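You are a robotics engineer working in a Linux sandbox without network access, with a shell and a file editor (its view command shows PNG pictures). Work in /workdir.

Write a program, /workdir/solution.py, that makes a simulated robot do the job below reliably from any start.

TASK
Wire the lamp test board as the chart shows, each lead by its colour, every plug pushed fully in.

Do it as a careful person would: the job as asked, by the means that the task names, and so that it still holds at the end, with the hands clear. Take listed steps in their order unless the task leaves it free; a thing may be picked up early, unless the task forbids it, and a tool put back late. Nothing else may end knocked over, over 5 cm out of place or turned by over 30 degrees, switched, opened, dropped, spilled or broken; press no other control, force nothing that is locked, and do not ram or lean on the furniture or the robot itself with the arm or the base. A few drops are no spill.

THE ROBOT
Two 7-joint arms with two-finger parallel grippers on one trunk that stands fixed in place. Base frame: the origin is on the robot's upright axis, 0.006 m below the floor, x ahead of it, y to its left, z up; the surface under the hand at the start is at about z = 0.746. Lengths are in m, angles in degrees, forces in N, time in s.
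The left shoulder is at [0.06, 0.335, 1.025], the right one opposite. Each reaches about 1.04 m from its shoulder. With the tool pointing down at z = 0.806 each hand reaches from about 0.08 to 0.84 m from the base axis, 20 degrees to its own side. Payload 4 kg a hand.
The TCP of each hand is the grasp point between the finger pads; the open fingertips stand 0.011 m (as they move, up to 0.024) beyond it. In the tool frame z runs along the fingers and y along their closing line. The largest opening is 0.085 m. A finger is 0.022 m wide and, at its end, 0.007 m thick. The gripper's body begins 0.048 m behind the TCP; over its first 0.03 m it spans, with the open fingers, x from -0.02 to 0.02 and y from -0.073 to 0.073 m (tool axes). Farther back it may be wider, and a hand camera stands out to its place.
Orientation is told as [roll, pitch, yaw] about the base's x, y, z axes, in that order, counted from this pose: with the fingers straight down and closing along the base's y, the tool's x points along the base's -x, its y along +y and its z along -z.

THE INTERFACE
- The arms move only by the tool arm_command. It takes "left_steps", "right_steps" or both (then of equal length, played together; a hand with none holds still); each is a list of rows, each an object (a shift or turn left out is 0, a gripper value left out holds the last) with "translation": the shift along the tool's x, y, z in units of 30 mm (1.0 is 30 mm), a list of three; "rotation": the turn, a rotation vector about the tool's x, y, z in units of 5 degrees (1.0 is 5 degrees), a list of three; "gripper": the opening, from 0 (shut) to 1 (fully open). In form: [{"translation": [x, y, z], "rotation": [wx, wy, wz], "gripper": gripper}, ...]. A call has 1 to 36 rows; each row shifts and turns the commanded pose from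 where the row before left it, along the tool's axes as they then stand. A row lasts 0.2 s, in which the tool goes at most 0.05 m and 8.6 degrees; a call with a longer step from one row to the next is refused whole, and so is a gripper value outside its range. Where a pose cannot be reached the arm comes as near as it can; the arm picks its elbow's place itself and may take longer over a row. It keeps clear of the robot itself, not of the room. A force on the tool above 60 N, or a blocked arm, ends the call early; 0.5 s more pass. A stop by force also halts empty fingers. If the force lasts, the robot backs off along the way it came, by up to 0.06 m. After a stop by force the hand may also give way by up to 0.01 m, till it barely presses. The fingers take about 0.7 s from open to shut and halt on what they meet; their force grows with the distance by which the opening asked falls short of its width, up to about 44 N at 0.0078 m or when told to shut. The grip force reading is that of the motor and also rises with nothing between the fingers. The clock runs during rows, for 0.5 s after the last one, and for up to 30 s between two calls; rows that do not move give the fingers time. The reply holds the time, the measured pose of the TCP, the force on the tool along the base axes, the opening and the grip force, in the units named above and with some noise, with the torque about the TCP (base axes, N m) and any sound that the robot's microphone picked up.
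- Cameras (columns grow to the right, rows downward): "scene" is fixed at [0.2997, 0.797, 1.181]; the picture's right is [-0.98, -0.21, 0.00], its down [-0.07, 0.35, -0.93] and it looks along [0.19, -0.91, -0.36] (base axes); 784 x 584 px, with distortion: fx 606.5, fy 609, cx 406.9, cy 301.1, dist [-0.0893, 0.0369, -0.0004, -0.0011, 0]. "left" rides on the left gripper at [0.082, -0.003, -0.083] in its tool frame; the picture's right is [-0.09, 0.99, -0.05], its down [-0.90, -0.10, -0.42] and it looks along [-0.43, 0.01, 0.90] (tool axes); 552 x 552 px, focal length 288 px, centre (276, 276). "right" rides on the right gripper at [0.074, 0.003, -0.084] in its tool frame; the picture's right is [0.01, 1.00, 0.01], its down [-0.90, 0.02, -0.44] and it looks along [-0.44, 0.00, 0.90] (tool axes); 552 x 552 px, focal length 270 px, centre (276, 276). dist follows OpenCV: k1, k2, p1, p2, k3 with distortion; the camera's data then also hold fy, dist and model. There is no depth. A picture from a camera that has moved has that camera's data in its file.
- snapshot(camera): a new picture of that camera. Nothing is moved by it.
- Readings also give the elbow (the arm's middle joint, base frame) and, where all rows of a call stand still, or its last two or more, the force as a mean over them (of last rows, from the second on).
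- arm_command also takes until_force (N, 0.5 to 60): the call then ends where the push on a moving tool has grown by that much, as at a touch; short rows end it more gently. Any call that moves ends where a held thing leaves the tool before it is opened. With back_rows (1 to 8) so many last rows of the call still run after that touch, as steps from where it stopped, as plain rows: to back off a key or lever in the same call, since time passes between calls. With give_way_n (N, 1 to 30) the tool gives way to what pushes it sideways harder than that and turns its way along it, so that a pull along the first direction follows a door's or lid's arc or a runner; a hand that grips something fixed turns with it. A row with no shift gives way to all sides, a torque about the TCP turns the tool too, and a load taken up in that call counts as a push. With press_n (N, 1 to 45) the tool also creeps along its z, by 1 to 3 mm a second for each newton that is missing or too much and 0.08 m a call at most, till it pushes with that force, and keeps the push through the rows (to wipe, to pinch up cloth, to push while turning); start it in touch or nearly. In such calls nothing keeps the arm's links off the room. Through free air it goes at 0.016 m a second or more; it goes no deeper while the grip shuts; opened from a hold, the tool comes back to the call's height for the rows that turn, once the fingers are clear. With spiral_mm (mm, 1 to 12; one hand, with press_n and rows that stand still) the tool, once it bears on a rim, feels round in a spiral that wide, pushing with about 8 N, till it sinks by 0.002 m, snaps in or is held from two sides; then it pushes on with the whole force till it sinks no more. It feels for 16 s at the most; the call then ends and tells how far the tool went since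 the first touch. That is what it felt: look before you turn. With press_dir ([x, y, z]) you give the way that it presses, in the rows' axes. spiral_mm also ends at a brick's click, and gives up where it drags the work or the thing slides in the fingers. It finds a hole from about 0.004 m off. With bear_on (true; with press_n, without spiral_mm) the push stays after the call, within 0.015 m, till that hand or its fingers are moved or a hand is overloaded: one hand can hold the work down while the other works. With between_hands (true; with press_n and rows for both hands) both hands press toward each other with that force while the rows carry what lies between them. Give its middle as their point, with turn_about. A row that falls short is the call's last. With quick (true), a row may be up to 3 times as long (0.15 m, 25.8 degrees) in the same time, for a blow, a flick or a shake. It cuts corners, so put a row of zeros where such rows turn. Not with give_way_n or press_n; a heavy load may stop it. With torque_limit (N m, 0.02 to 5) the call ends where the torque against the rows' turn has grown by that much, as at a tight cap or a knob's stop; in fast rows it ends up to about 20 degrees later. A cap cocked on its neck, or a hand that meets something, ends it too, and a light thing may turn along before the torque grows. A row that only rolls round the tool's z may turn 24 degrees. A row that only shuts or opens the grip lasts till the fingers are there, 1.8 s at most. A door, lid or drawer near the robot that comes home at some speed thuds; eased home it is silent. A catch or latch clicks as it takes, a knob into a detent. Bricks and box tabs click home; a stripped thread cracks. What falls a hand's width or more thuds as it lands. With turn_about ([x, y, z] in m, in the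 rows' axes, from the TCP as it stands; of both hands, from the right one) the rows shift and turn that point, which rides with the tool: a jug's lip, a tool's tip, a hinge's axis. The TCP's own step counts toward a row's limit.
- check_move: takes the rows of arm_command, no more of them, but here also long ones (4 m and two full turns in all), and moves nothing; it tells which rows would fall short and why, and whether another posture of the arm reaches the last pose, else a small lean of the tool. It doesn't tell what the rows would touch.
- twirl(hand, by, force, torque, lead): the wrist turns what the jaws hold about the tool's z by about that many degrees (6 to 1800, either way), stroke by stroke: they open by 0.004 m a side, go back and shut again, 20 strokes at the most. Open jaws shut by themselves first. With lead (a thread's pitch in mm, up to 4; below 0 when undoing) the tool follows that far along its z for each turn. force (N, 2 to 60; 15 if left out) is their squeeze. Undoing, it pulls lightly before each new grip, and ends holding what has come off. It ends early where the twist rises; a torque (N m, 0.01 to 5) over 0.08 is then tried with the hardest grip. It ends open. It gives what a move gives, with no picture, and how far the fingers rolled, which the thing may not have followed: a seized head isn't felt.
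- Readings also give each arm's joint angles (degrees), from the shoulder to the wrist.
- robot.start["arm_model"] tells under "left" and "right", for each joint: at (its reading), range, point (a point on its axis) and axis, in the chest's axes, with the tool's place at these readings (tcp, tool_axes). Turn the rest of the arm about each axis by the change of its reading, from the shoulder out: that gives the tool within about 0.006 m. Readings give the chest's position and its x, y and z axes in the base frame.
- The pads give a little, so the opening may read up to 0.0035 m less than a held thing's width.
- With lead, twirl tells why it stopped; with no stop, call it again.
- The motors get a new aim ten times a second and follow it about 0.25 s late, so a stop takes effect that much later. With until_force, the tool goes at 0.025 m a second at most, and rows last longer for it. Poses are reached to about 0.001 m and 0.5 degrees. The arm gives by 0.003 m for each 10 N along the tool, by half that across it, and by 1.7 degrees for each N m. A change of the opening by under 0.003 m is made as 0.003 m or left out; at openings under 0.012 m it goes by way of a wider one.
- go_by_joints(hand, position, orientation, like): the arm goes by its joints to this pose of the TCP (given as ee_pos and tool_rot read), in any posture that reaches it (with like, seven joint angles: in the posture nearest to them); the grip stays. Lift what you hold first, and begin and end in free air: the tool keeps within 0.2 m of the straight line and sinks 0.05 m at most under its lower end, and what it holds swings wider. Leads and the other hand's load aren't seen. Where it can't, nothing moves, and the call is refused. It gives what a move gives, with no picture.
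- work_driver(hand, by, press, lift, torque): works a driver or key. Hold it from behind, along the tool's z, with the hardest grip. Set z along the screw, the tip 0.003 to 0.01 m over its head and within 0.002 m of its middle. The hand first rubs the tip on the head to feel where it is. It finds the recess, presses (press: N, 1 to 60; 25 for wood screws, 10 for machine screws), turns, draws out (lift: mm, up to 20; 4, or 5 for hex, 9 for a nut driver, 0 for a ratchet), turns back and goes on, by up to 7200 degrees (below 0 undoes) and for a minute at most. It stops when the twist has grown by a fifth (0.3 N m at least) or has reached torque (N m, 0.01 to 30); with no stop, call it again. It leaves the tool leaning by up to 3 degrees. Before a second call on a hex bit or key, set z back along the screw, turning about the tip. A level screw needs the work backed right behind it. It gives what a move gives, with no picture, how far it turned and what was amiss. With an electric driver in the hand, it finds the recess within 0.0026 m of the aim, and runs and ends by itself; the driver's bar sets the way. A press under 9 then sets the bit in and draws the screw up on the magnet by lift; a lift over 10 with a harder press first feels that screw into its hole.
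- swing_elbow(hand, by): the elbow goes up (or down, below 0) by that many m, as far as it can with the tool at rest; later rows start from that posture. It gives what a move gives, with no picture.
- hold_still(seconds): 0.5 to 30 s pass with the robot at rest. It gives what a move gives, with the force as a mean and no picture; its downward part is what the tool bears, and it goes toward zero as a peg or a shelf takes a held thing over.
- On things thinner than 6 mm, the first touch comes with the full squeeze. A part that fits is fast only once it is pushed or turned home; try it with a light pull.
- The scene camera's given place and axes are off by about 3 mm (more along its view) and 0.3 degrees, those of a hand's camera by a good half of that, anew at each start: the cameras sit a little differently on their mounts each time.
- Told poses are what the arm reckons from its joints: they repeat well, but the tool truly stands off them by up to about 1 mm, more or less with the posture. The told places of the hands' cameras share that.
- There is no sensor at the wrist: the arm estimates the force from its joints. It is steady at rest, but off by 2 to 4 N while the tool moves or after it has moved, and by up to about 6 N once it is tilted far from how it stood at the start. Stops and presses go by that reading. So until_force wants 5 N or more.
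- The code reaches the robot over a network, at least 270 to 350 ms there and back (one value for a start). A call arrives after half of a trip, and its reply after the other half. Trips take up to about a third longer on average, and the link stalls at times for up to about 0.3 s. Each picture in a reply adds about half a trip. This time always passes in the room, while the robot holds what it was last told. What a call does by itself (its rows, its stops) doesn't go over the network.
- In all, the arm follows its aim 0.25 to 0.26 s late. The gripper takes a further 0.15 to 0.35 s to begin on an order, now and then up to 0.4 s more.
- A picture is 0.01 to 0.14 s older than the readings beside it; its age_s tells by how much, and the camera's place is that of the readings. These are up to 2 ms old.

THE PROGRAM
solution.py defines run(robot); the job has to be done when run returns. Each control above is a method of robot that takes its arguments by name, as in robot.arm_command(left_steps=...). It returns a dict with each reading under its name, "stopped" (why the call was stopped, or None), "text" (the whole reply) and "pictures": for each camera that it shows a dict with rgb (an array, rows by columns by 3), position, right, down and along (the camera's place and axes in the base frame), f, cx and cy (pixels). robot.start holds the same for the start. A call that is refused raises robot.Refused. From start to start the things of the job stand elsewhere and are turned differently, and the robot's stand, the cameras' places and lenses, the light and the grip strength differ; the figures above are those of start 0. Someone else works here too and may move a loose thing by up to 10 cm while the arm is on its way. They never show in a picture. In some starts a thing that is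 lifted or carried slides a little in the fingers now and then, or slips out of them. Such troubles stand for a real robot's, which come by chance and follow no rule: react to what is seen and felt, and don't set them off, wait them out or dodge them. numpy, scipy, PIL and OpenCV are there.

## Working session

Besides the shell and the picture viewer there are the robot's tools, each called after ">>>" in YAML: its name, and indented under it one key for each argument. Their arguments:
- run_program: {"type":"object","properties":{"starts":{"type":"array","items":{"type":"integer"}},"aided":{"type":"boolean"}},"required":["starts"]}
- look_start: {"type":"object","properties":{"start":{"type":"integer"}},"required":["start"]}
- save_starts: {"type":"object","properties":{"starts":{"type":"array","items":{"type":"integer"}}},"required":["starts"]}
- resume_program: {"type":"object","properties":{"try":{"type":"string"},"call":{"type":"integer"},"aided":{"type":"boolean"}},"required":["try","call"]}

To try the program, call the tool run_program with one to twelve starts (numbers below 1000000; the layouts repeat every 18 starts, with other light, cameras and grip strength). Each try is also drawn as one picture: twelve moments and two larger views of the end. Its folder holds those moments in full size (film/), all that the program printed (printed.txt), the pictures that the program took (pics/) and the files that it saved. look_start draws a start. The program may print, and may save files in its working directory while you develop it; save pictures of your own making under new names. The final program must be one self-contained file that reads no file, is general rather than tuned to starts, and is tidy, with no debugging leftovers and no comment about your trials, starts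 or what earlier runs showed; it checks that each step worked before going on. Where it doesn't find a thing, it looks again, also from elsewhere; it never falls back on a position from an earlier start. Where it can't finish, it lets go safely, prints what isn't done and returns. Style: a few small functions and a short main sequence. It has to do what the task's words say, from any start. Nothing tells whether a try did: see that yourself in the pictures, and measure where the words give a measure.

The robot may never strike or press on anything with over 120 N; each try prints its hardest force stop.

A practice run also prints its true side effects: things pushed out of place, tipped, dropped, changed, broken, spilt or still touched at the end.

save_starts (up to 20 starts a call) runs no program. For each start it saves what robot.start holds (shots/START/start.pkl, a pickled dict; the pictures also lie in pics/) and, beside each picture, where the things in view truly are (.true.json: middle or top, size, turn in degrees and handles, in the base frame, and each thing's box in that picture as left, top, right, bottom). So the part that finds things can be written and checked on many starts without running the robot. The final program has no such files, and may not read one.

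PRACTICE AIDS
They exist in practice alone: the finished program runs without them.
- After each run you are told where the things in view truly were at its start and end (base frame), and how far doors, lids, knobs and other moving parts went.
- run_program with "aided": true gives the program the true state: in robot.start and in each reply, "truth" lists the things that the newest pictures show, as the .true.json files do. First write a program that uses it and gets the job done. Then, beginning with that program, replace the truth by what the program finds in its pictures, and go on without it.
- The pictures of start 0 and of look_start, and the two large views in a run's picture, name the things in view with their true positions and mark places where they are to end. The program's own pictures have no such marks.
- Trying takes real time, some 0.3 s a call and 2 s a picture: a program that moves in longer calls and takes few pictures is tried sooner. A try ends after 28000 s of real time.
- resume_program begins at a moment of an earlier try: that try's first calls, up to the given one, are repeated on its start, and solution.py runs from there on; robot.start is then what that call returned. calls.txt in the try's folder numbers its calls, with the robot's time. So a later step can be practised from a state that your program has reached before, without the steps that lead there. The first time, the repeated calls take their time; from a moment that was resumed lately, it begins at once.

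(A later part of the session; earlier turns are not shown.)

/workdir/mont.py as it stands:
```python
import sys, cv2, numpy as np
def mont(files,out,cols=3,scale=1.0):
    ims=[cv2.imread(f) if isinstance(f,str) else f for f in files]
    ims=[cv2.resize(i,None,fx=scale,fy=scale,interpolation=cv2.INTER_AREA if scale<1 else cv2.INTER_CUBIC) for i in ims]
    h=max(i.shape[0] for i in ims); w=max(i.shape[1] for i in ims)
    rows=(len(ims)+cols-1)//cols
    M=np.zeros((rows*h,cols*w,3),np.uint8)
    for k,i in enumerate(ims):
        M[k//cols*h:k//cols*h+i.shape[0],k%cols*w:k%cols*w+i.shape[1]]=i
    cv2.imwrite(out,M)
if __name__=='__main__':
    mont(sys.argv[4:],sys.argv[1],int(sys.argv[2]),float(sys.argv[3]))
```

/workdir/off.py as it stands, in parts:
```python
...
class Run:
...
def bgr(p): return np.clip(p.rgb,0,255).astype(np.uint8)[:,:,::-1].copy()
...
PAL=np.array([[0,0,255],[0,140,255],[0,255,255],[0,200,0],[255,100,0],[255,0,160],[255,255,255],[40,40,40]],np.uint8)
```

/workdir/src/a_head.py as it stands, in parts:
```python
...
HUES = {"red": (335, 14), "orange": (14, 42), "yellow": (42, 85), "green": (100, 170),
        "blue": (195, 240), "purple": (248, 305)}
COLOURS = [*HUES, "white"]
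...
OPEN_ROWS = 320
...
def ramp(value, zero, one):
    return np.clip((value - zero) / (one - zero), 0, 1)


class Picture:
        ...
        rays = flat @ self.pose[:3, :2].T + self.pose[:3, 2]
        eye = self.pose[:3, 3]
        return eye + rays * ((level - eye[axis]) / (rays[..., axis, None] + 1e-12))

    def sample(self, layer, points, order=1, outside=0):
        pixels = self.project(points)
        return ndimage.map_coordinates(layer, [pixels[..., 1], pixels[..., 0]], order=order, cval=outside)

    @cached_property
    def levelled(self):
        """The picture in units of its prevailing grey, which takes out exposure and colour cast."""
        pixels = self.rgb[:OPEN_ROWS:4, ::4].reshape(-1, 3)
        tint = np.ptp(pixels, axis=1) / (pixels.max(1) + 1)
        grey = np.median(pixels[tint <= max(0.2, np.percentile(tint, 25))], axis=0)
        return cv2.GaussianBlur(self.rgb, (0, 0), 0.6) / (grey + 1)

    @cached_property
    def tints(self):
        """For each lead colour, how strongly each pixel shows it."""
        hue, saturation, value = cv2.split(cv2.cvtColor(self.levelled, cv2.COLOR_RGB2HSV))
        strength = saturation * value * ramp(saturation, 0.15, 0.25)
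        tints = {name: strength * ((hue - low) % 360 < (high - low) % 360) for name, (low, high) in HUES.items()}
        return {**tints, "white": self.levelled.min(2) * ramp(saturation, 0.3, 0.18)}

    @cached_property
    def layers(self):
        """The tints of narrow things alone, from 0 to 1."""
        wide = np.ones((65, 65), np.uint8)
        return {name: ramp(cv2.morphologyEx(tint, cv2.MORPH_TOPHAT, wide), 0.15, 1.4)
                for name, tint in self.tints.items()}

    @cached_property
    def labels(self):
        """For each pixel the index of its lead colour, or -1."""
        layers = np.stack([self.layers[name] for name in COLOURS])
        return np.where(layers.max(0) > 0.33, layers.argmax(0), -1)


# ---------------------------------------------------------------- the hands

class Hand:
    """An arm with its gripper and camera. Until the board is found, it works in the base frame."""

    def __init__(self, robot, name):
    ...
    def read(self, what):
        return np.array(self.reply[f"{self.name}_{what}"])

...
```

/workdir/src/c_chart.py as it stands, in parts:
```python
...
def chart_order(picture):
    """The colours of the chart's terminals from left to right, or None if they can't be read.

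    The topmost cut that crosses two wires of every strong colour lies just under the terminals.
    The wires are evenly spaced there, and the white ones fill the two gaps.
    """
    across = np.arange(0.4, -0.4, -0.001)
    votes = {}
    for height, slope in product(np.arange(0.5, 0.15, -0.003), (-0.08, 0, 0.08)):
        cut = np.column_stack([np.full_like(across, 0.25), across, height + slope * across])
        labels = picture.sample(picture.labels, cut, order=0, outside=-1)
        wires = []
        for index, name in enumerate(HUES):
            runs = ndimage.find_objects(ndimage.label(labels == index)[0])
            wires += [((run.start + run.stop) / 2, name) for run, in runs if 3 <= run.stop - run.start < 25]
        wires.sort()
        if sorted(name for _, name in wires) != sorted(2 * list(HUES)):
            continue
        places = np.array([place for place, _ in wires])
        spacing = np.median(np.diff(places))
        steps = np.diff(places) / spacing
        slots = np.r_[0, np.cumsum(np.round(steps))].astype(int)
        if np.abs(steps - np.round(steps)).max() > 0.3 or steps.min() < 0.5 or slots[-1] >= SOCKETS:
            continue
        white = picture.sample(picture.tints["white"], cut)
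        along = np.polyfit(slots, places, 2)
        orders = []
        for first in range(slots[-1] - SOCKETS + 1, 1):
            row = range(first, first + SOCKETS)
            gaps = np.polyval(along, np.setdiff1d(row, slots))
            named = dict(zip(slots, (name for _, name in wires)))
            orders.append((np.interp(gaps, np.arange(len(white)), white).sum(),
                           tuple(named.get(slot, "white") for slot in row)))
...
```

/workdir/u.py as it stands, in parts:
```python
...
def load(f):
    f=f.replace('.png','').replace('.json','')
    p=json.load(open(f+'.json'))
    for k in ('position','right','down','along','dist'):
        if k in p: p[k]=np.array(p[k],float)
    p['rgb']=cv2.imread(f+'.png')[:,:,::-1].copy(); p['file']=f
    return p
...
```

```bash
cd /workdir && cat u.py probe_base.py; ls runs/008_start19 runs/008_start19/pics; cat runs/008_start19/log.txt | cut -c1-220 | head -60
```

```text
import json, cv2, numpy as np, glob
from mont import mont
def load(f):
    f=f.replace('.png','').replace('.json','')
    p=json.load(open(f+'.json'))
    for k in ('position','right','down','along','dist'):
        if k in p: p[k]=np.array(p[k],float)
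    p['rgb']=cv2.imread(f+'.png')[:,:,::-1].copy(); p['file']=f
    return p
def axes(p): return np.array([p['right'],p['down'],p['along']])
def proj(p,X):
    c=(np.asarray(X)-p['position'])@axes(p).T
    return c[...,:2]/c[...,2:]*p['f']+[p['cx'],p['cy']]
def ray(p,uv):
    uv=np.asarray(uv,float)
    d=np.concatenate([(uv-[p['cx'],p['cy']])/p['f'],np.ones(uv.shape[:-1]+(1,))],-1)@axes(p)
    return d/np.linalg.norm(d,axis=-1,keepdims=True)
def tri(obs):
    A=np.zeros((3,3));b=np.zeros(3)
    for p,uv in obs:
        d=ray(p,uv);M=np.eye(3)-np.outer(d,d);A+=M;b+=M@p['position']
    return np.linalg.solve(A,b)
def plane(p,o,a,b,na,nb,res):
    A,B=np.meshgrid(np.arange(na)*res,np.arange(nb)*res)
    X=np.asarray(o)+A[...,None]*np.asarray(a)+B[...,None]*np.asarray(b)
    uv=proj(p,X).astype(np.float32)-0.5
    return cv2.remap(p['rgb'],uv[...,0],uv[...,1],cv2.INTER_CUBIC)
def save(f,rgb): cv2.imwrite(f,np.ascontiguousarray(rgb[:,:,::-1]))
import time
import numpy as np
from scipy.spatial.transform import Rotation as Rot
R0=np.diag([-1.,1,-1])
def rot(r,p,y): return Rot.from_euler('xyz',[r,p,y],degrees=True).as_matrix()@R0
class A:
    def __init__(s,robot): s.r=robot; s.last=robot.start
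    def pose(s,h): return np.array(s.last[h+'_ee_pos']),rot(*s.last[h+'_tool_rot'])
    def move(s,h,p,R=None,g=None,step=0.04,**kw):
        p0,Ra=s.pose(h)
        R=Ra if R is None else R
        w=Rot.from_matrix(Ra.T@R).as_rotvec(); d=np.array(p)-p0
        n=int(max(1,np.ceil(np.linalg.norm(d)/step),np.ceil(np.degrees(np.linalg.norm(w))/7)))
        rows=[]
        for i in range(n):
            Ri=Ra@Rot.from_rotvec(w*i/n).as_matrix()
            row={'translation':(Ri.T@d/n/0.03).tolist(),'rotation':(np.degrees(w)/n/5).tolist()}
            if g is not None: row['gripper']=g/0.085
            rows.append(row)
        t=time.time()
        s.last=s.r.arm_command(**{h+'_steps':rows},**kw)
        l=s.last
        print('move',h,np.round(p,4),'->',l[h+'_ee_pos'],l[h+'_tool_rot'],l[h+'_ft_force'],l[h+'_gripper_width'],l['stopped'],list(l['pictures']),l['time_s'],round(time.time()-t,1))
        return l
    def snap(s,c):
        t=time.time()
        r=s.r.snapshot(camera=c); print('snap',c,list(r.keys()),round(time.time()-t,1)); return r
runs/008_start19:
calls.txt
film
film.png
log.txt
meta.pkl
pics
printed.txt
solution.py

runs/008_start19/pics:
000_left.json
000_left.png
000_right.json
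000_right.png
000_scene.json
000_scene.png
007_left.json
007_left.png
008_right.json
008_right.png
012_left.json
012_left.png
014_left.json
014_left.png
017_left.json
017_left.png
019_left.json
019_left.png
021_left.json
021_left.png
024_left.json
024_left.png
027_left.json
027_left.png
029_left.json
029_left.png
033_right.json
033_right.png
036_right.json
036_right.png
038_right.json
038_right.png
041_right.json
041_right.png
043_right.json
043_right.png
046_right.json
046_right.png
048_right.json
048_right.png
051_right.json
051_right.png
053_right.json
053_right.png
[p0] [ -55.2   31.8 -104.3  102.5   47.2   75.3  124.1] 5.7
[p0] [ -55.3   31.7 -104.4  102.6   47.2   75.2  123.7] 7.7
[p0]    cmd 9.3 l 3  [ 440.1  169.2 1000.7] [ -0.3 -28.1   5.4] F [ 1. -2.  0.] w 0.0852 q [-35  19 -89 116  52  58  97] 
[p0]    cmd 10.7 r 3  [ 440.1 -171.4 1000.4] [ -0.2 -28.1  -5.1] F [ 2. -0.  0.] w 0.0852 q [-35  19 -89 116  52  58  97] 
[p2] [ 0.6138 -0.2096  0.7372] -19.95669162338741 0.9957013769319016
[p2]    cmd 15.6 r 9  [ -80.1 -315.5  302.4] [  0.3 -20.1 -29.7] F [ 1.  0. -0.] w 0.0852 q [ -85   40 -112  108   54   80  116] 
[p2]    cmd 18.0 l 7  [-99.  169.9 150.8] [ -0.2 -24.9 -19.7] F [ 2. -2. -1.] w 0.0852 q [  3  51 -64  91  73  58 112] 
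[p3]    cmd 20.9 l 6  [-79.1 219.9 111. ] [  0.  -25.1 -55.1] F [ 1. -2. -0.] w 0.0852 q [-13  64 -75  88  70  53 164] 
[p4]    cmd 23.7 l 6  [-49.5 169.7 120.9] [-15.   -4.8 -19.9] F [ 2. -0. -0.] w 0.0852 q [  4  69 -71  55  52  76 148] 
[p5]    cmd 26.1 l 4  [-49.7 170.2  80.7] [ -0.2 -22.4 -19.8] F [ 1. -1.  1.] w 0.0852 q [  8  60 -58  81  73  55 118] 
[p6]    cmd 28.5 l 3  [-69.8 170.5  80.4] [  0.1 -42.  -19.8] F [ 2. -4. -0.] w 0.0852 q [  9  54 -49 107 115  47  69] 
[p7]    cmd 31.4 l 6  [-80.3 119.4 109.9] [  0.  -25.   15.1] F [ 3. -1.  0.] w 0.0852 q [ 26  58 -51  72  70  73  79] 
[p8] calib left 47 55 3.44 [ -8.2   2.6   4.9  -6.  -11.3   0.8   0.7   0.6  -1.1  -2.8  -2.4] [ 0.6071 -0.2044  0.7421] 0.9844 [127.8534 130.6383 122.2631]
[p8]    cmd 34.8 l 8  [-120.1  248.7  219.8] [ -0.1  -4.1 -20.6] F [1. 1. 0.] w 0.0852 q [ -1  54 -72  64  53  89 143] 
[p9]    cmd 37.8 l 8  [-119.3  493.1  220.1] [ -0.2  -4.1 -20.6] F [ 1. -0.  1.] w 0.0852 q [-23  58 -74  57  55  92 169] 
[p10]    cmd 41.1 l 9  [-403.4  579.8  298.2] [ -0.1 -20.2  29.8] F [ 1. -1.  2.] w 0.0852 q [ -94   28 -104  108   43   68  129] 
[p10]    cmd 44.5 r 9  [-99.2 -13.2 150.1] [ -0.2 -24.7 -19.8] F [ 2.  0. -0.] w 0.0852 q [-14  41 -68 112  72  65  72] 
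[p11]    cmd 47.8 r 5  [-80.  -62.2 109.8] [  0.1 -25.   15.1] F [ 2. -2. -1.] w 0.0852 q [-39  48 -76 124  86  47 108] 
[p12]    cmd 50.6 r 6  [-49.6 -12.  120.2] [ 14.9  -4.9 -19.8] F [ 2. -0.  1.] w 0.0852 q [-33  56 -76  99  58  58 104] 
[p13]    cmd 53.0 r 4  [-48.9 -13.1  80.1] [ -0.2 -22.2 -19.8] F [ 2. -1. -1.] w 0.0852 q [-13  49 -59 108  79  58  74] 
[p14]    cmd 55.2 r 3  [-70.  -12.9  80.1] [  0.3 -42.1 -20.2] F [ 2. -2.  0.] w 0.0852 q [  3  49 -50 125 104  70  35] 
[p15]    cmd 58.1 r 6  [-80.4  37.7 109.4] [ -0.2 -24.7 -55. ] F [ 1. -2.  1.] w 0.0852 q [  6  53 -55  89  66  80  46] 
[p16] calib right 58 64 4.76 [ -9.    2.2   5.5  -4.2 -11.7   1.4  -1.6  -4.1  -0.4   3.1   3.7] [ 0.6062 -0.2045  0.7427] 0.984 [140.834  145.7992 127.8923]
[p16]    cmd 61.4 r 8  [-120.    61.2  219.7] [  0.   -4.2 -20.1] F [ 3.  1. -2.] w 0.0852 q [ -8  49 -77  80  51  86  94] 
[p17]    cmd 64.4 r 8  [-119.9 -182.4  219.4] [  0.3  -4.2 -20.1] F [ 2. -0. -1.] w 0.0852 q [-55  45 -97 107  49  82 107] 
[p18]    cmd 68.5 r 9  [-29.7  -0.2 359. ] [ -0.4 -64.9 -19.7] F [ 1. -2.  1.] w 0.0852 q [ -4  26 -67 114  94  82  59] 
[p19]    cmd 71.7 r 9  [-119.7    0.7  219.6] [  0.1  -3.9 -20.1] F [2. 2. 1.] w 0.0852 q [-19  46 -81  89  50  84  96] 
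[p19] {'stopped': None, 'text': 'right hand would fall short: row 1 (row 1: joint 6, 7 at its end (1 is at the shoulder); short by 0.002 m and 51.0 degrees; another posture of the arm reaches the last pose)', 'right hand
[p19] {'stopped': None, 'text': 'every row is in reach', 'every row is in reach': '', 'pictures': {}}
```

```bash
cd /workdir && cat > t1.py <<'E'
from off import *
ims=[]
for s in (19,22,23,27,32,35):
    r=Run(f'008_start{s}')
    print(s,len(r),[ (i,m['hand'][0],(m['tip'][:3,3]*100).round().tolist()) for i,m in enumerate(r.meta) if m['tip'][2,3]>0.2 and i>1])
    k=[i for i,m in enumerate(r.meta) if 0.2<m['tip'][2,3]<0.25 and i>1]
    ims+= [bgr(r[k[0]]),bgr(r[k[2]])]
mont(ims,'v/a.png',4,0.9)
E
python3 t1.py
```

```text
19 19 [(8, 'l', [-12.0, 25.0, 22.0]), (9, 'l', [-12.0, 49.0, 22.0]), (16, 'r', [-12.0, 6.0, 22.0]), (17, 'r', [-12.0, -18.0, 22.0]), (18, 'r', [-3.0, -0.0, 36.0])]
22 19 [(8, 'l', [-12.0, 21.0, 22.0]), (9, 'l', [-12.0, 46.0, 22.0]), (16, 'r', [-12.0, 1.0, 22.0]), (17, 'r', [-12.0, -24.0, 22.0]), (18, 'r', [-3.0, 0.0, 36.0])]
23 19 [(8, 'l', [-12.0, 18.0, 22.0]), (9, 'l', [-12.0, 43.0, 22.0]), (16, 'r', [-12.0, -2.0, 22.0]), (17, 'r', [-12.0, -27.0, 22.0]), (18, 'r', [-3.0, 0.0, 36.0])]
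27 19 [(8, 'l', [-12.0, 4.0, 22.0]), (9, 'l', [-12.0, 29.0, 22.0]), (10, 'l', [-3.0, -0.0, 36.0]), (17, 'r', [-12.0, -16.0, 22.0]), (18, 'r', [-12.0, -42.0, 22.0])]
32 19 [(8, 'l', [-12.0, -7.0, 22.0]), (9, 'l', [-12.0, 19.0, 22.0]), (10, 'l', [-3.0, 0.0, 36.0]), (17, 'r', [-12.0, -26.0, 22.0]), (18, 'r', [-12.0, -52.0, 22.0])]
35 19 [(8, 'l', [-12.0, -5.0, 22.0]), (9, 'l', [-12.0, 21.0, 22.0]), (10, 'l', [-3.0, -0.0, 36.0]), (17, 'r', [-12.0, -25.0, 22.0]), (18, 'r', [-12.0, -51.0, 22.0])]
```

View /workdir/v/a.png

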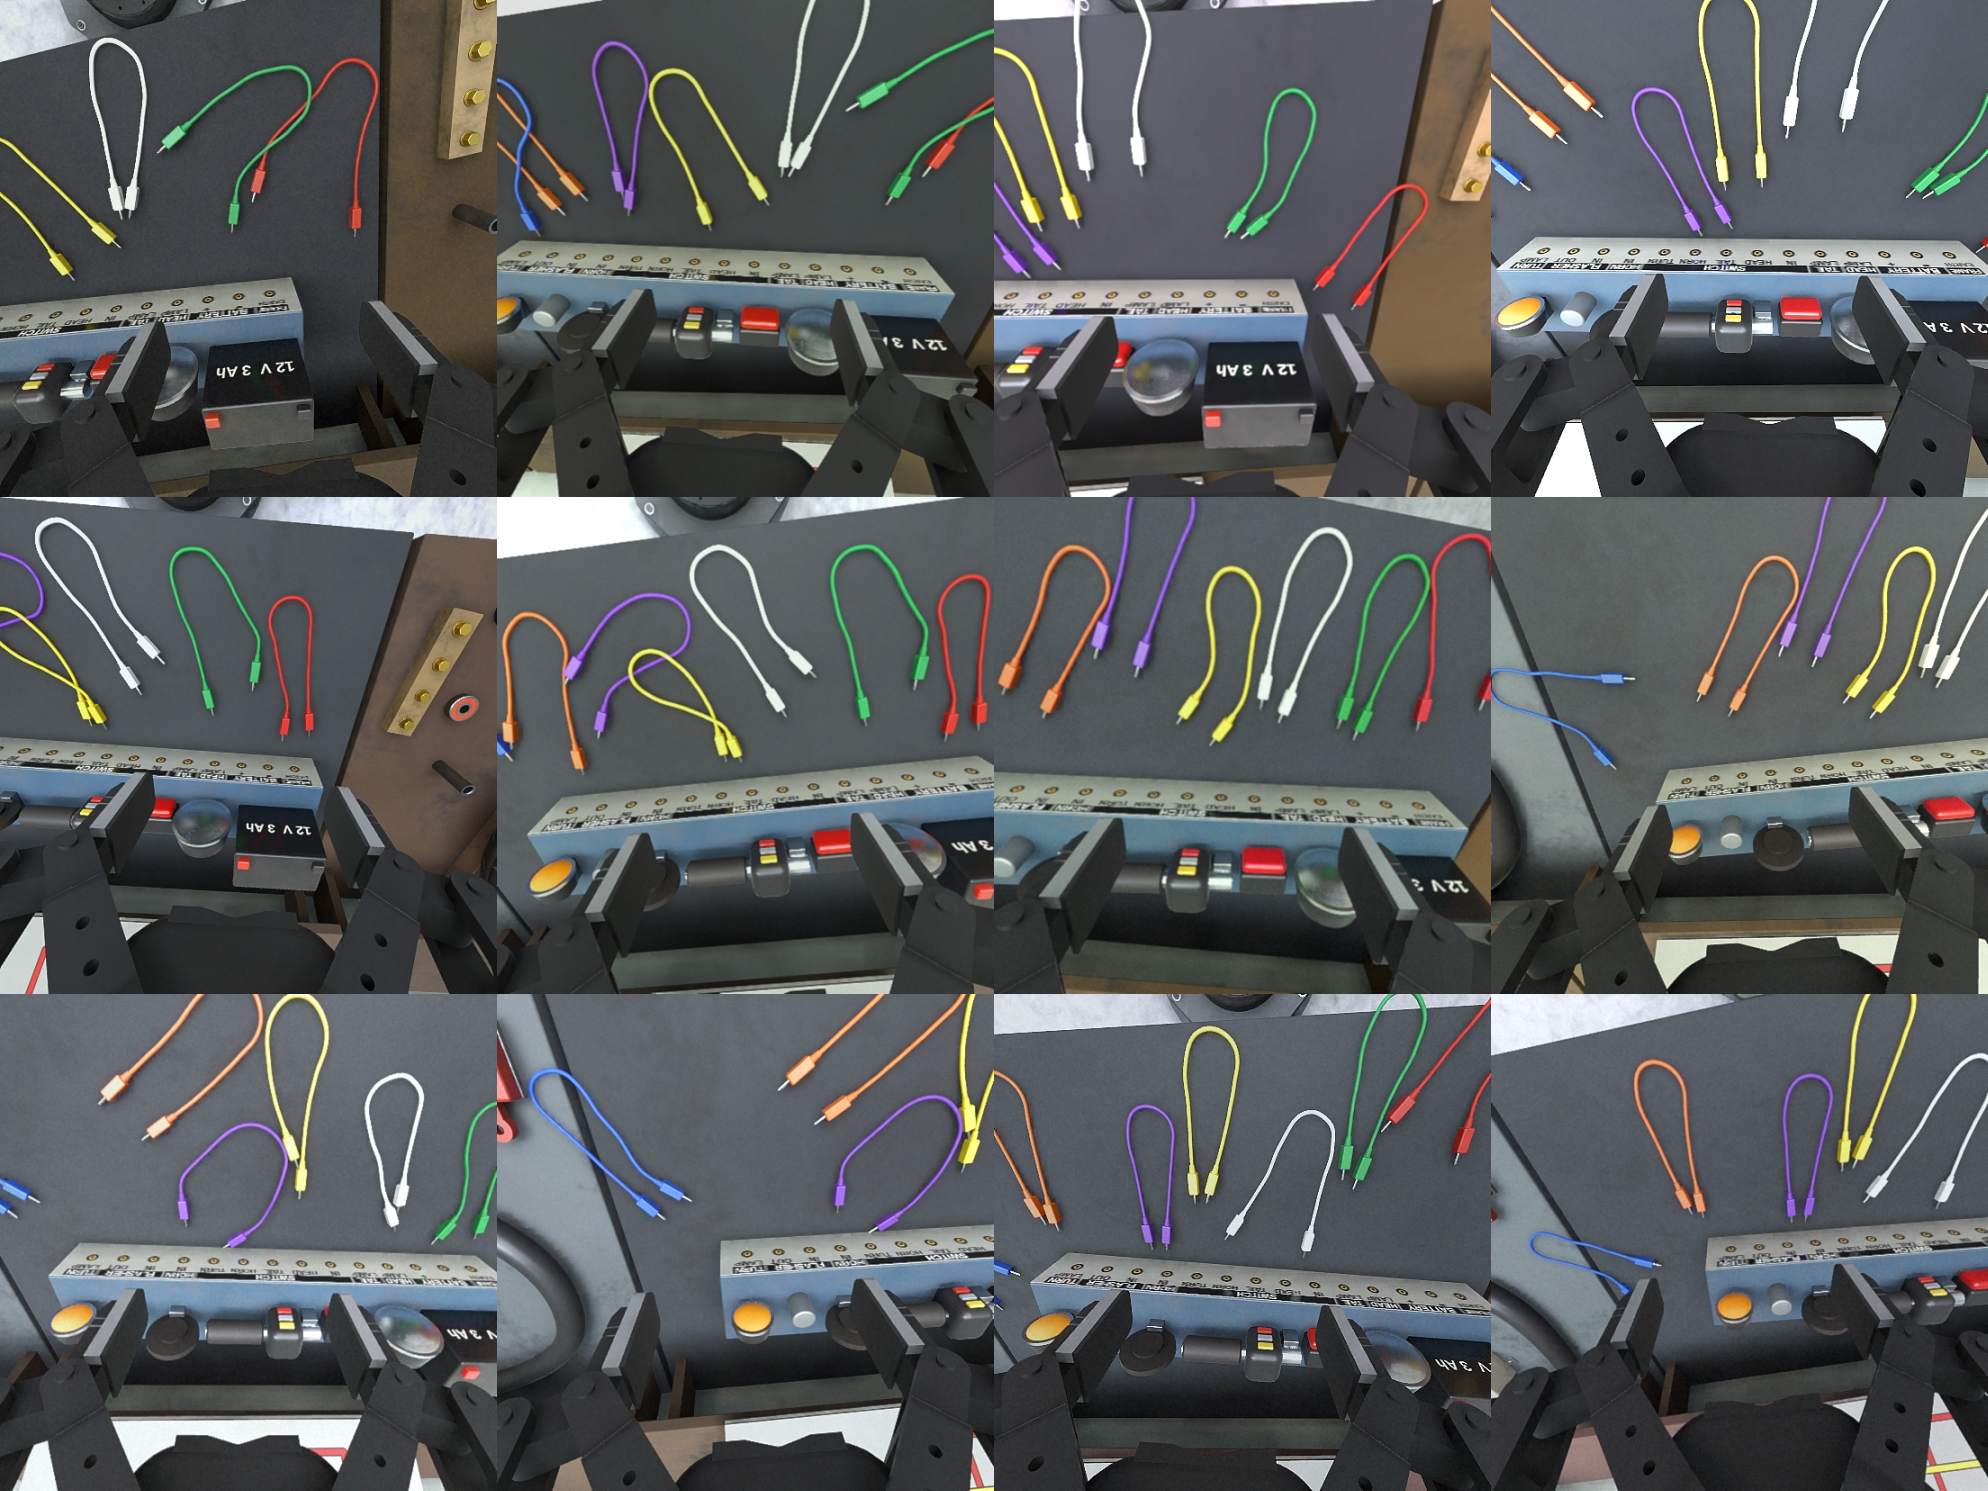

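```bash
cd /workdir && cat > t1.py <<'E'
from off import *
ims=[];l=[]
for s in (19,22,23,27,32,35):
    r=Run(f'008_start{s}')
    k=[i for i,m in enumerate(r.meta) if 0.3<m['tip'][2,3]<0.45 and i>1][0]
    p=r[k]
    ims+= [bgr(p)[:330]]; l+=[PAL[p.labels][:330]]
    print(chart_order(p))
mont(ims+l,'v/a.png',3,1)
E
python3 t1.py
```

```text
None
None
('green', 'green', 'red', 'yellow', 'white', 'red', 'yellow', 'white', 'blue', 'purple', 'blue', 'purple', 'orange', 'orange')
None
None
None
```

View /workdir/v/a.png

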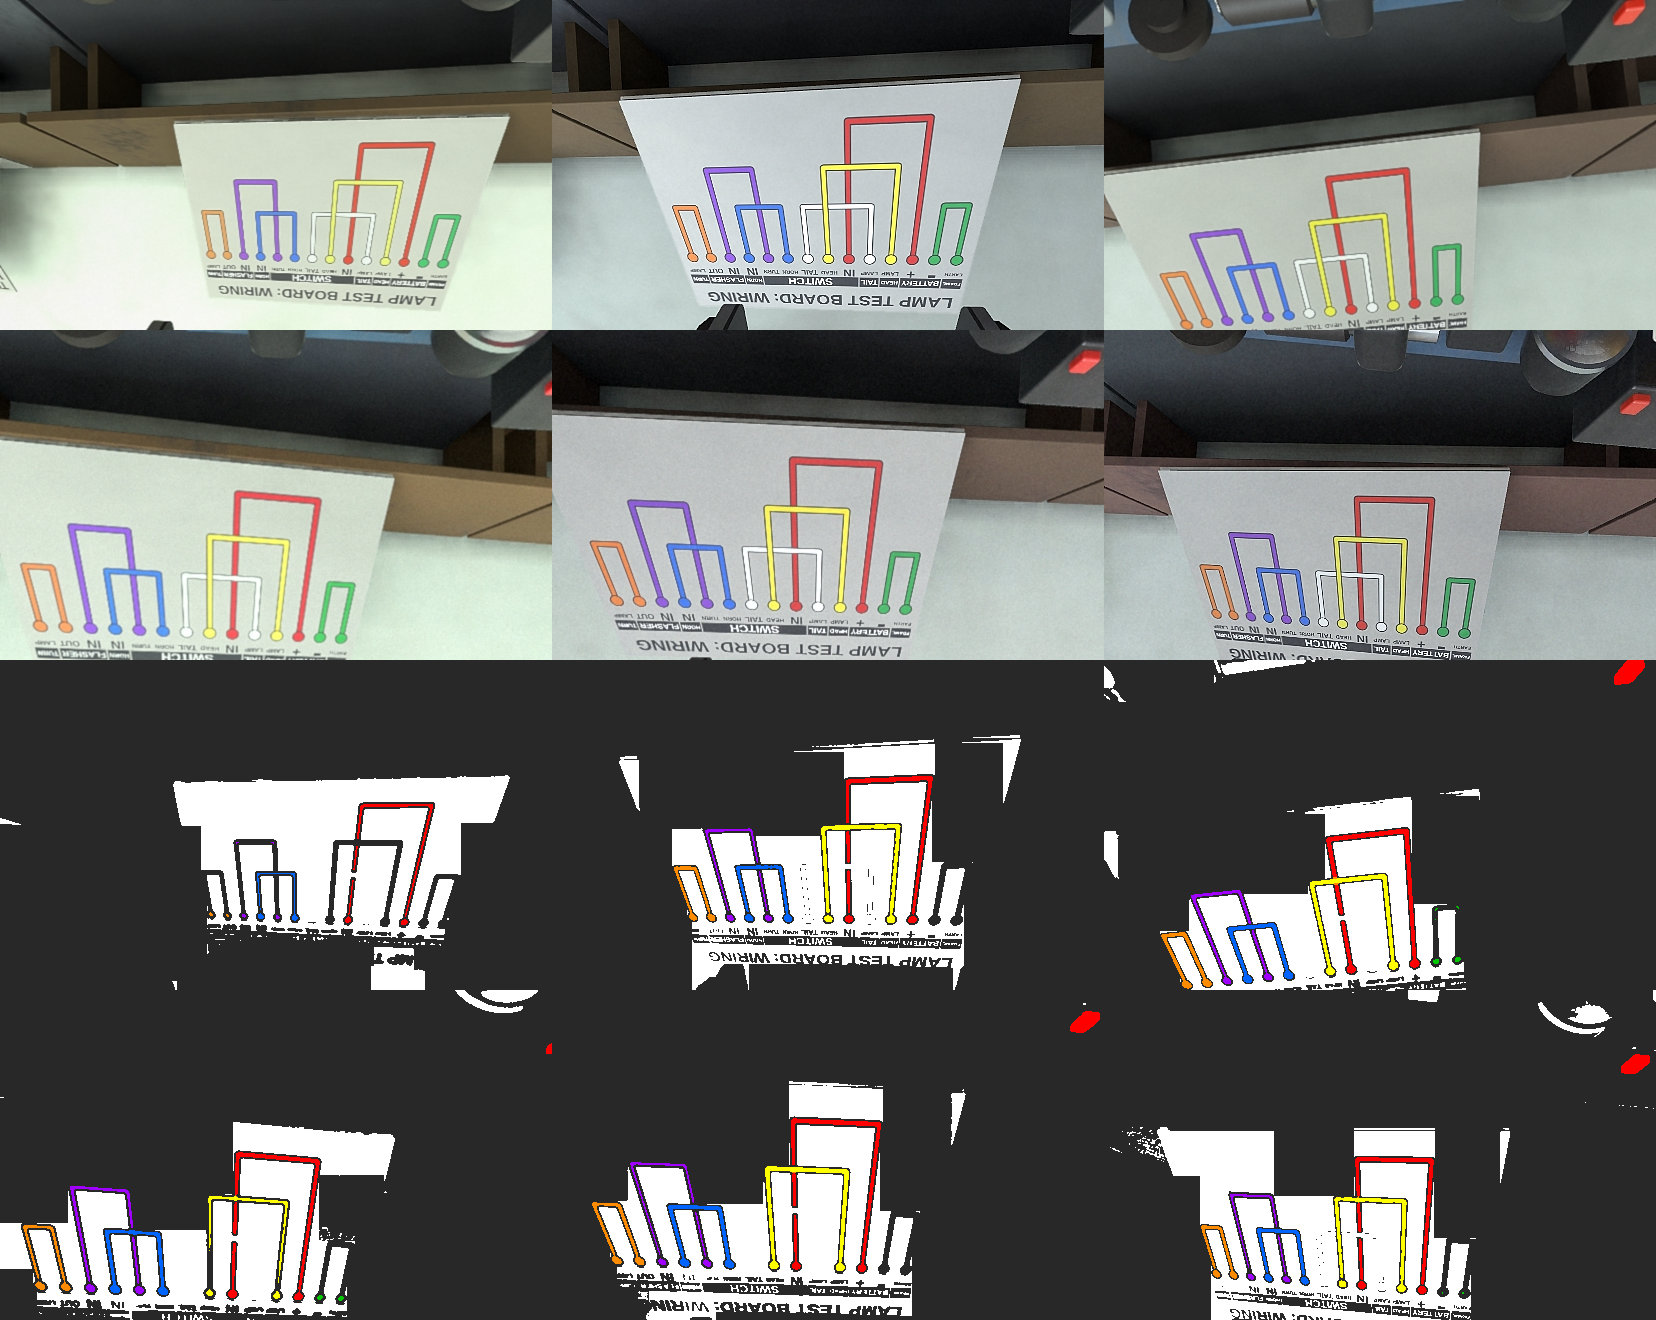

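```bash
cd /workdir && python3 - <<'E'
import re
s=open('src/a_head.py').read()
a=s.index('    @cached_property\n    def levelled'); b=s.index('# ---------------------------------------------------------------- the hands')
s=s[:a]+'''    @cached_property
    def shades(self):
        """Each pixel's index among the hues, its saturation and its brightness against the prevailing grey."""
        pixels = self.rgb[:OPEN_ROWS:4, ::4].reshape(-1, 3)
        tint = np.ptp(pixels, axis=1) / (pixels.max(1) + 1)
        grey = np.median(pixels[tint <= max(0.2, np.percentile(tint, 25))], axis=0) + 1
        smooth = cv2.GaussianBlur(self.rgb, (0, 0), 0.6)
        hue, saturation, value = cv2.split(cv2.cvtColor(smooth / grey, cv2.COLOR_RGB2HSV))
        index = np.select([(hue - low) % 360 < (high - low) % 360 for low, high in HUES.values()],
                          range(len(HUES)), -1)
        return index, np.minimum(saturation, cv2.cvtColor(smooth, cv2.COLOR_RGB2HSV)[..., 1]), value

    @cached_property
    def layers(self):
        """For each lead colour, how surely each pixel shows a narrow thing of that colour, from 0 to 1."""
        index, saturation, value = self.shades
        wide = np.ones((65, 65), np.uint8)

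        def narrow(layer):
            return cv2.morphologyEx(layer, cv2.MORPH_TOPHAT, wide)

        tinted = ramp(saturation, 0.09, 0.17)
        bright = ramp(narrow(value), 0.5, 1.7)
        layers = {name: np.maximum(ramp(narrow(saturation * value * (index == i)), 0.2, 1.1),
                                   bright * (index == i)) * tinted for i, name in enumerate(HUES)}
        return {**layers, "white": bright * (1 - tinted)}

    @cached_property
    def labels(self):
        """For each pixel the index of its lead colour, or -1."""
        layers = np.stack([self.layers[name] for name in COLOURS])
        return np.where(layers.max(0) > 0.45, layers.argmax(0), -1)


'''+s[b:]
open('src/a_head.py','w').write(s)
s=open('src/c_chart.py').read()
s=s.replace('''    across = np.arange(0.4, -0.4, -0.001)
''','''    hues, saturation, value = picture.shades
    hues = np.where((saturation > 0.27) & (value > 0.4), hues, -1)
    across = np.arange(0.45, -0.45, -0.001)
''').replace("picture.sample(picture.labels, cut","picture.sample(hues, cut").replace('picture.sample(picture.tints["white"], cut)','picture.sample(value, cut)')
s=s.replace("The topmost cut that crosses two wires of every strong colour lies just under the terminals.","A cut that crosses two wires of every strong colour lies just under the terminals.")
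open('src/c_chart.py','w').write(s)
E
cat > t1.py <<'E'
from off import *
import time
ims=[];l=[]
for s in (19,22,23,27,32,35):
    r=Run(f'008_start{s}')
    k=[i for i,m in enumerate(r.meta) if 0.3<m['tip'][2,3]<0.45 and i>1][0]
    t=time.time();print(chart_order(r[k]),time.time()-t)
    k=[i for i,m in enumerate(r.meta) if 0.2<m['tip'][2,3]<0.25 and i>1]
    ims+= [PAL[r[k[0]].labels][:330],PAL[r[k[2]].labels][:330]]
mont(ims,'v/a.png',3,1)
E
python3 t1.py
```

```text
('green', 'green', 'red', 'yellow', 'white', 'red', 'yellow', 'white', 'blue', 'purple', 'blue', 'purple', 'orange', 'orange') 0.10321640968322754
('green', 'green', 'red', 'yellow', 'white', 'red', 'yellow', 'white', 'blue', 'purple', 'blue', 'purple', 'orange', 'orange') 0.10109400749206543
('green', 'green', 'red', 'yellow', 'white', 'red', 'yellow', 'white', 'blue', 'purple', 'blue', 'purple', 'orange', 'orange') 0.10392117500305176
('green', 'green', 'red', 'yellow', 'white', 'red', 'yellow', 'white', 'blue', 'purple', 'blue', 'purple', 'orange', 'orange') 0.10138845443725586
('green', 'green', 'red', 'yellow', 'white', 'red', 'yellow', 'white', 'blue', 'purple', 'blue', 'purple', 'orange', 'orange') 0.10414910316467285
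('green', 'green', 'red', 'yellow', 'white', 'red', 'yellow', 'white', 'blue', 'purple', 'blue', 'purple', 'orange', 'orange') 0.10314798355102539
```

View /workdir/v/a.png

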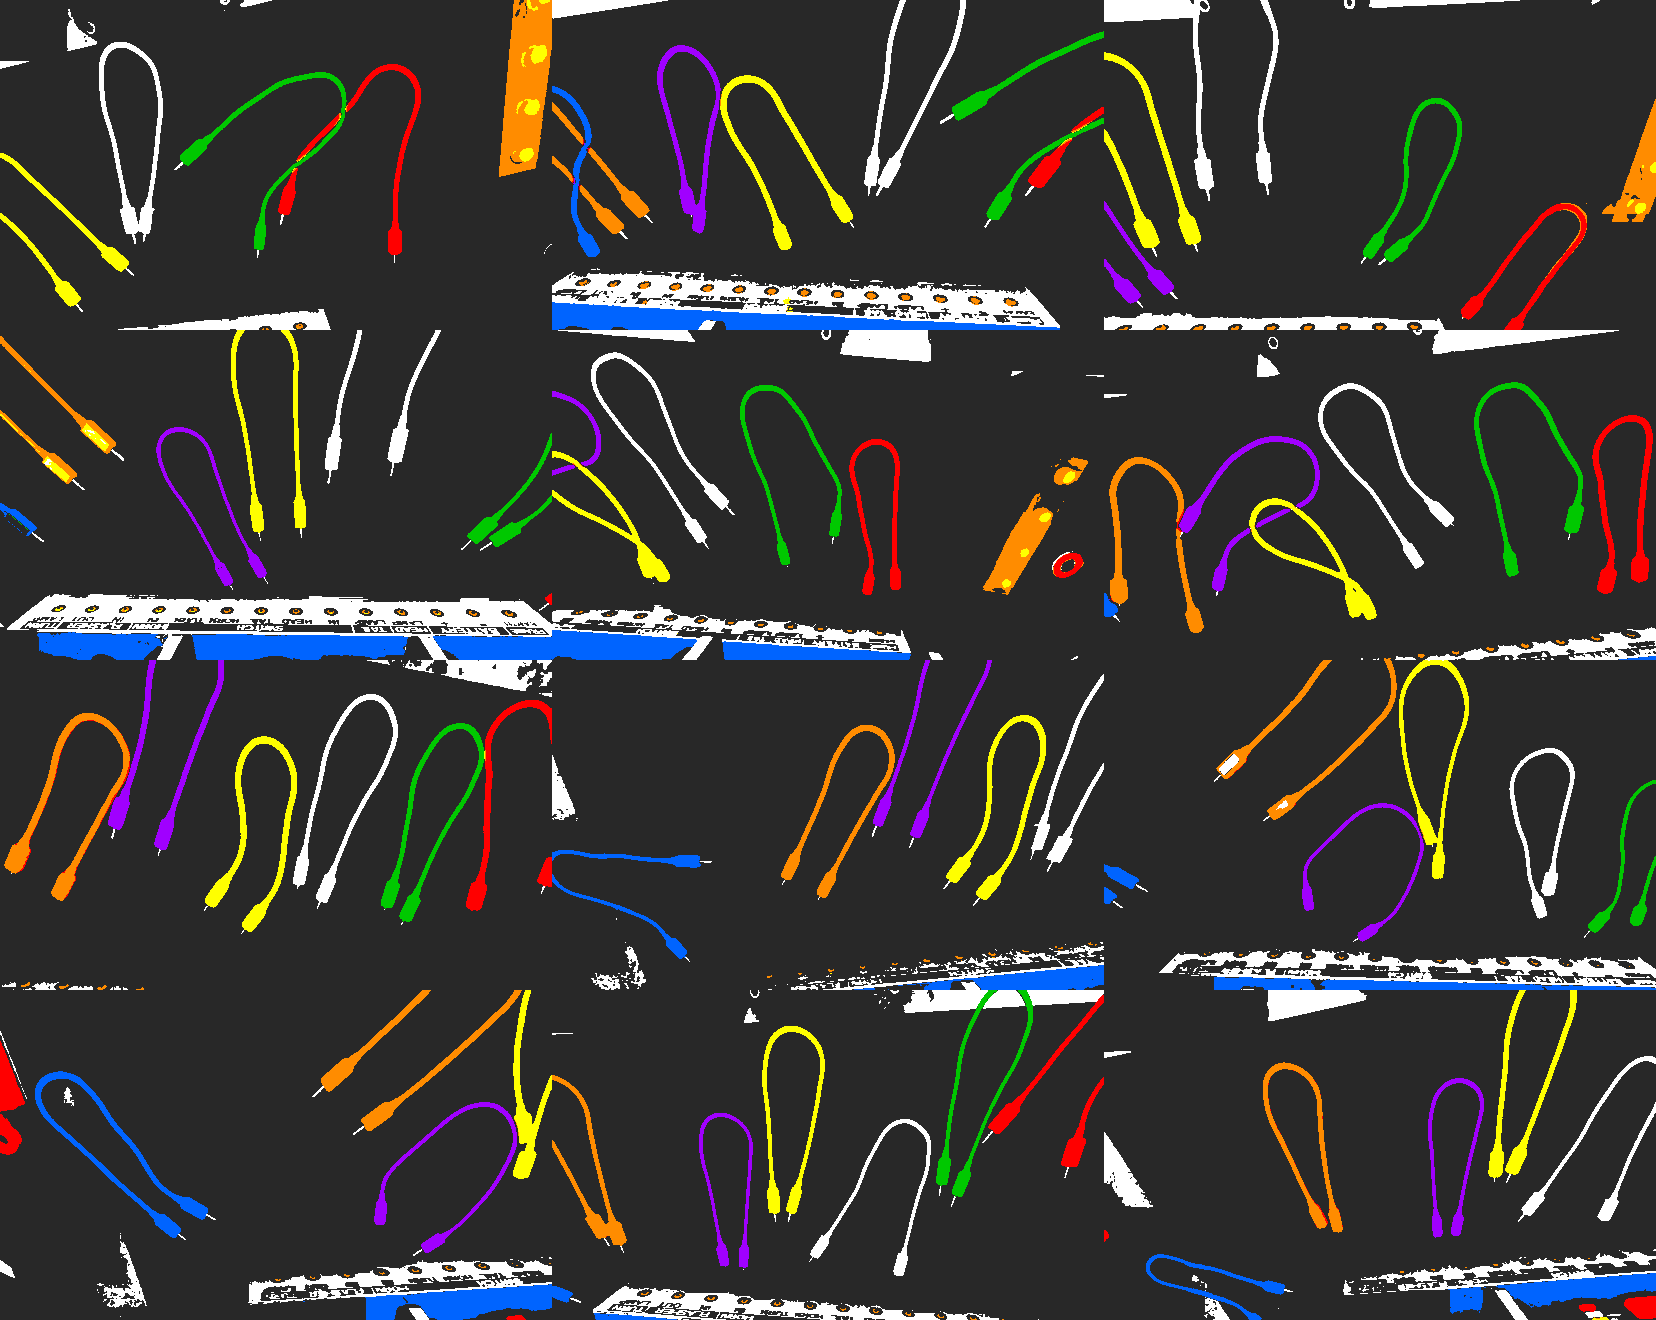

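```bash
cd /workdir && cut -c1-200 runs/005_start0/printed.txt | grep -v '^snap' | head -70; python3 - <<'E'
import json,glob
seen={}
for f in glob.glob('/workdir/shots/*/pics/*.true.json'):
    d=json.load(open(f))
    for t in (d if isinstance(d,list) else d.get('things',[])):
        n=t.get('name')
        if n not in seen: seen[n]=t
for n,t in seen.items(): print(str(t)[:160])
E
```

```text
raw 3 {} -> [0.5391, 0.1121, 0.8029] [-0.1, -11.9, -1.7] [-0.9, -0.9, 0.7] 0.0115 43.9 None 48.1 []
raw 4 {} -> [0.5515, 0.1123, 0.8031] [-0.1, -11.8, -1.7] [0.7, -1.9, -0.1] 0.0115 43.3 None 49.8 []
raw 3 {} -> [0.5532, 0.1114, 0.8034] [-0.1, -11.8, -1.7] [-1.4, -2.4, -0.3] 0.0115 43.8 None 52.4 []
raw 3 {} -> [0.5545, 0.1123, 0.8036] [-0.1, -11.8, -1.7] [-3.5, -0.7, 1.3] 0.0115 43.8 None 53.8 []
raw 3 {} -> [0.5562, 0.1129, 0.8045] [0.0, -11.8, -1.6] [-4.3, -0.3, 2.1] 0.0115 44.0 None 55.3 []
raw 3 {} -> [0.5573, 0.1127, 0.8046] [0.1, -11.7, -1.6] [-7.0, 0.5, 3.9] 0.012 43.6 None 57.9 []
raw 3 {} -> [0.5579, 0.1127, 0.8045] [0.1, -11.6, -1.7] [-8.3, 0.6, 3.9] 0.012 43.8 None 59.4 []
raw 3 {} -> [0.5604, 0.1128, 0.8046] [0.1, -11.6, -1.7] [-8.0, 1.7, 3.3] 0.012 44.0 None 60.8 []
raw 3 {} -> [0.5607, 0.1128, 0.8047] [0.1, -11.5, -1.7] [-10.4, 2.1, 4.6] 0.012 44.0 None 63.4 []
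raw 3 {} -> [0.5616, 0.1127, 0.8047] [0.2, -11.4, -1.7] [-12.2, 2.3, 5.4] 0.012 44.0 None 64.9 []
raw 3 {} -> [0.5621, 0.1127, 0.8048] [0.3, -11.2, -1.7] [-15.8, 2.6, 6.5] 0.012 43.5 None 66.3 []
raw 3 {} -> [0.5623, 0.1127, 0.8047] [0.3, -11.0, -1.8] [-18.4, 2.9, 7.3] 0.012 44.0 None 67.8 []
raw 3 {} -> [0.563, 0.1126, 0.8049] [0.4, -10.9, -1.7] [-20.2, 4.1, 8.6] 0.012 43.7 None 70.4 []
raw 3 {} -> [0.5631, 0.1126, 0.805] [0.4, -10.7, -1.8] [-22.5, 4.1, 10.1] 0.012 44.1 None 71.8 []
raw 3 {} -> [0.5632, 0.1125, 0.805] [0.5, -10.6, -1.8] [-26.9, 5.6, 13.2] 0.012 43.4 None 73.3 []
raw 3 {} -> [0.5665, 0.1124, 0.805] [0.5, -10.6, -1.8] [-26.1, 4.9, 9.9] 0.012 44.3 None 74.8 ['heard: snap']
raw 3 {} -> [0.5676, 0.1124, 0.8046] [0.3, -11.0, -1.8] [-19.1, 3.4, 6.2] 0.012 43.5 None 77.3 []
raw 1 {} -> [0.5676, 0.1124, 0.8047] [0.3, -11.0, -1.9] [-0.9, -1.1, -1.4] 0.0256 0.0 None 79.4 []
{'name': 'red lead', 'centre': [0.452, 0.451, 0.739], 'corners': [[0.524, 0.51, 0.742], [0.4, 0.474, 0.738], [0.4, 0.434, 0.738], [0.519, 0.389, 0.742]], 'top_z
{'name': 'red plug', 'centre': [0.546, 0.518, 0.742], 'size': [0.012, 0.012, 0.051], 'yaw': -70.0, 'tilt': 90, 'foot_top_z': [0.736, 0.748], 'box': [143, 468, 1
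{'name': 'green lead', 'centre': [0.427, 0.275, 0.739], 'corners': [[0.509, 0.277, 0.742], [0.381, 0.306, 0.738], [0.368, 0.277, 0.738], [0.485, 0.23, 0.742]], 
{'name': 'green plug', 'centre': [0.532, 0.273, 0.742], 'size': [0.012, 0.012, 0.051], 'yaw': -100.0, 'tilt': 90, 'foot_top_z': [0.736, 0.748], 'box': [339, 409
{'name': 'white lead', 'centre': [0.452, 0.332, 0.739], 'corners': [[0.518, 0.343, 0.742], [0.399, 0.354, 0.738], [0.396, 0.317, 0.738], [0.527, 0.303, 0.742]],
{'name': 'white plug', 'centre': [0.54, 0.332, 0.742], 'size': [0.012, 0.012, 0.051], 'yaw': -116.0, 'tilt': 90, 'foot_top_z': [0.736, 0.748], 'box': [300, 420,
{'name': 'yellow lead', 'centre': [0.478, 0.138, 0.739], 'corners': [[0.555, 0.124, 0.742], [0.544, 0.18, 0.742], [0.423, 0.144, 0.738], [0.428, 0.109, 0.738]],
{'name': 'yellow plug', 'centre': [0.568, 0.181, 0.742], 'size': [0.012, 0.012, 0.051], 'yaw': -86.0, 'tilt': 90, 'foot_top_z': [0.736, 0.748], 'box': [377, 381
{'name': 'purple lead', 'centre': [0.454, 0.044, 0.739], 'corners': [[0.527, 0.078, 0.742], [0.401, 0.061, 0.738], [0.404, 0.022, 0.738], [0.524, 0.025, 0.742]]
{'name': 'purple plug', 'centre': [0.55, 0.081, 0.742], 'size': [0.012, 0.012, 0.051], 'yaw': -81.0, 'tilt': 90, 'foot_top_z': [0.736, 0.748], 'box': [437, 368,
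{'name': 'orange lead', 'centre': [0.445, -0.083, 0.739], 'corners': [[0.537, -0.104, 0.742], [0.493, -0.034, 0.742], [0.39, -0.068, 0.738], [0.396, -0.108, 0.7
```

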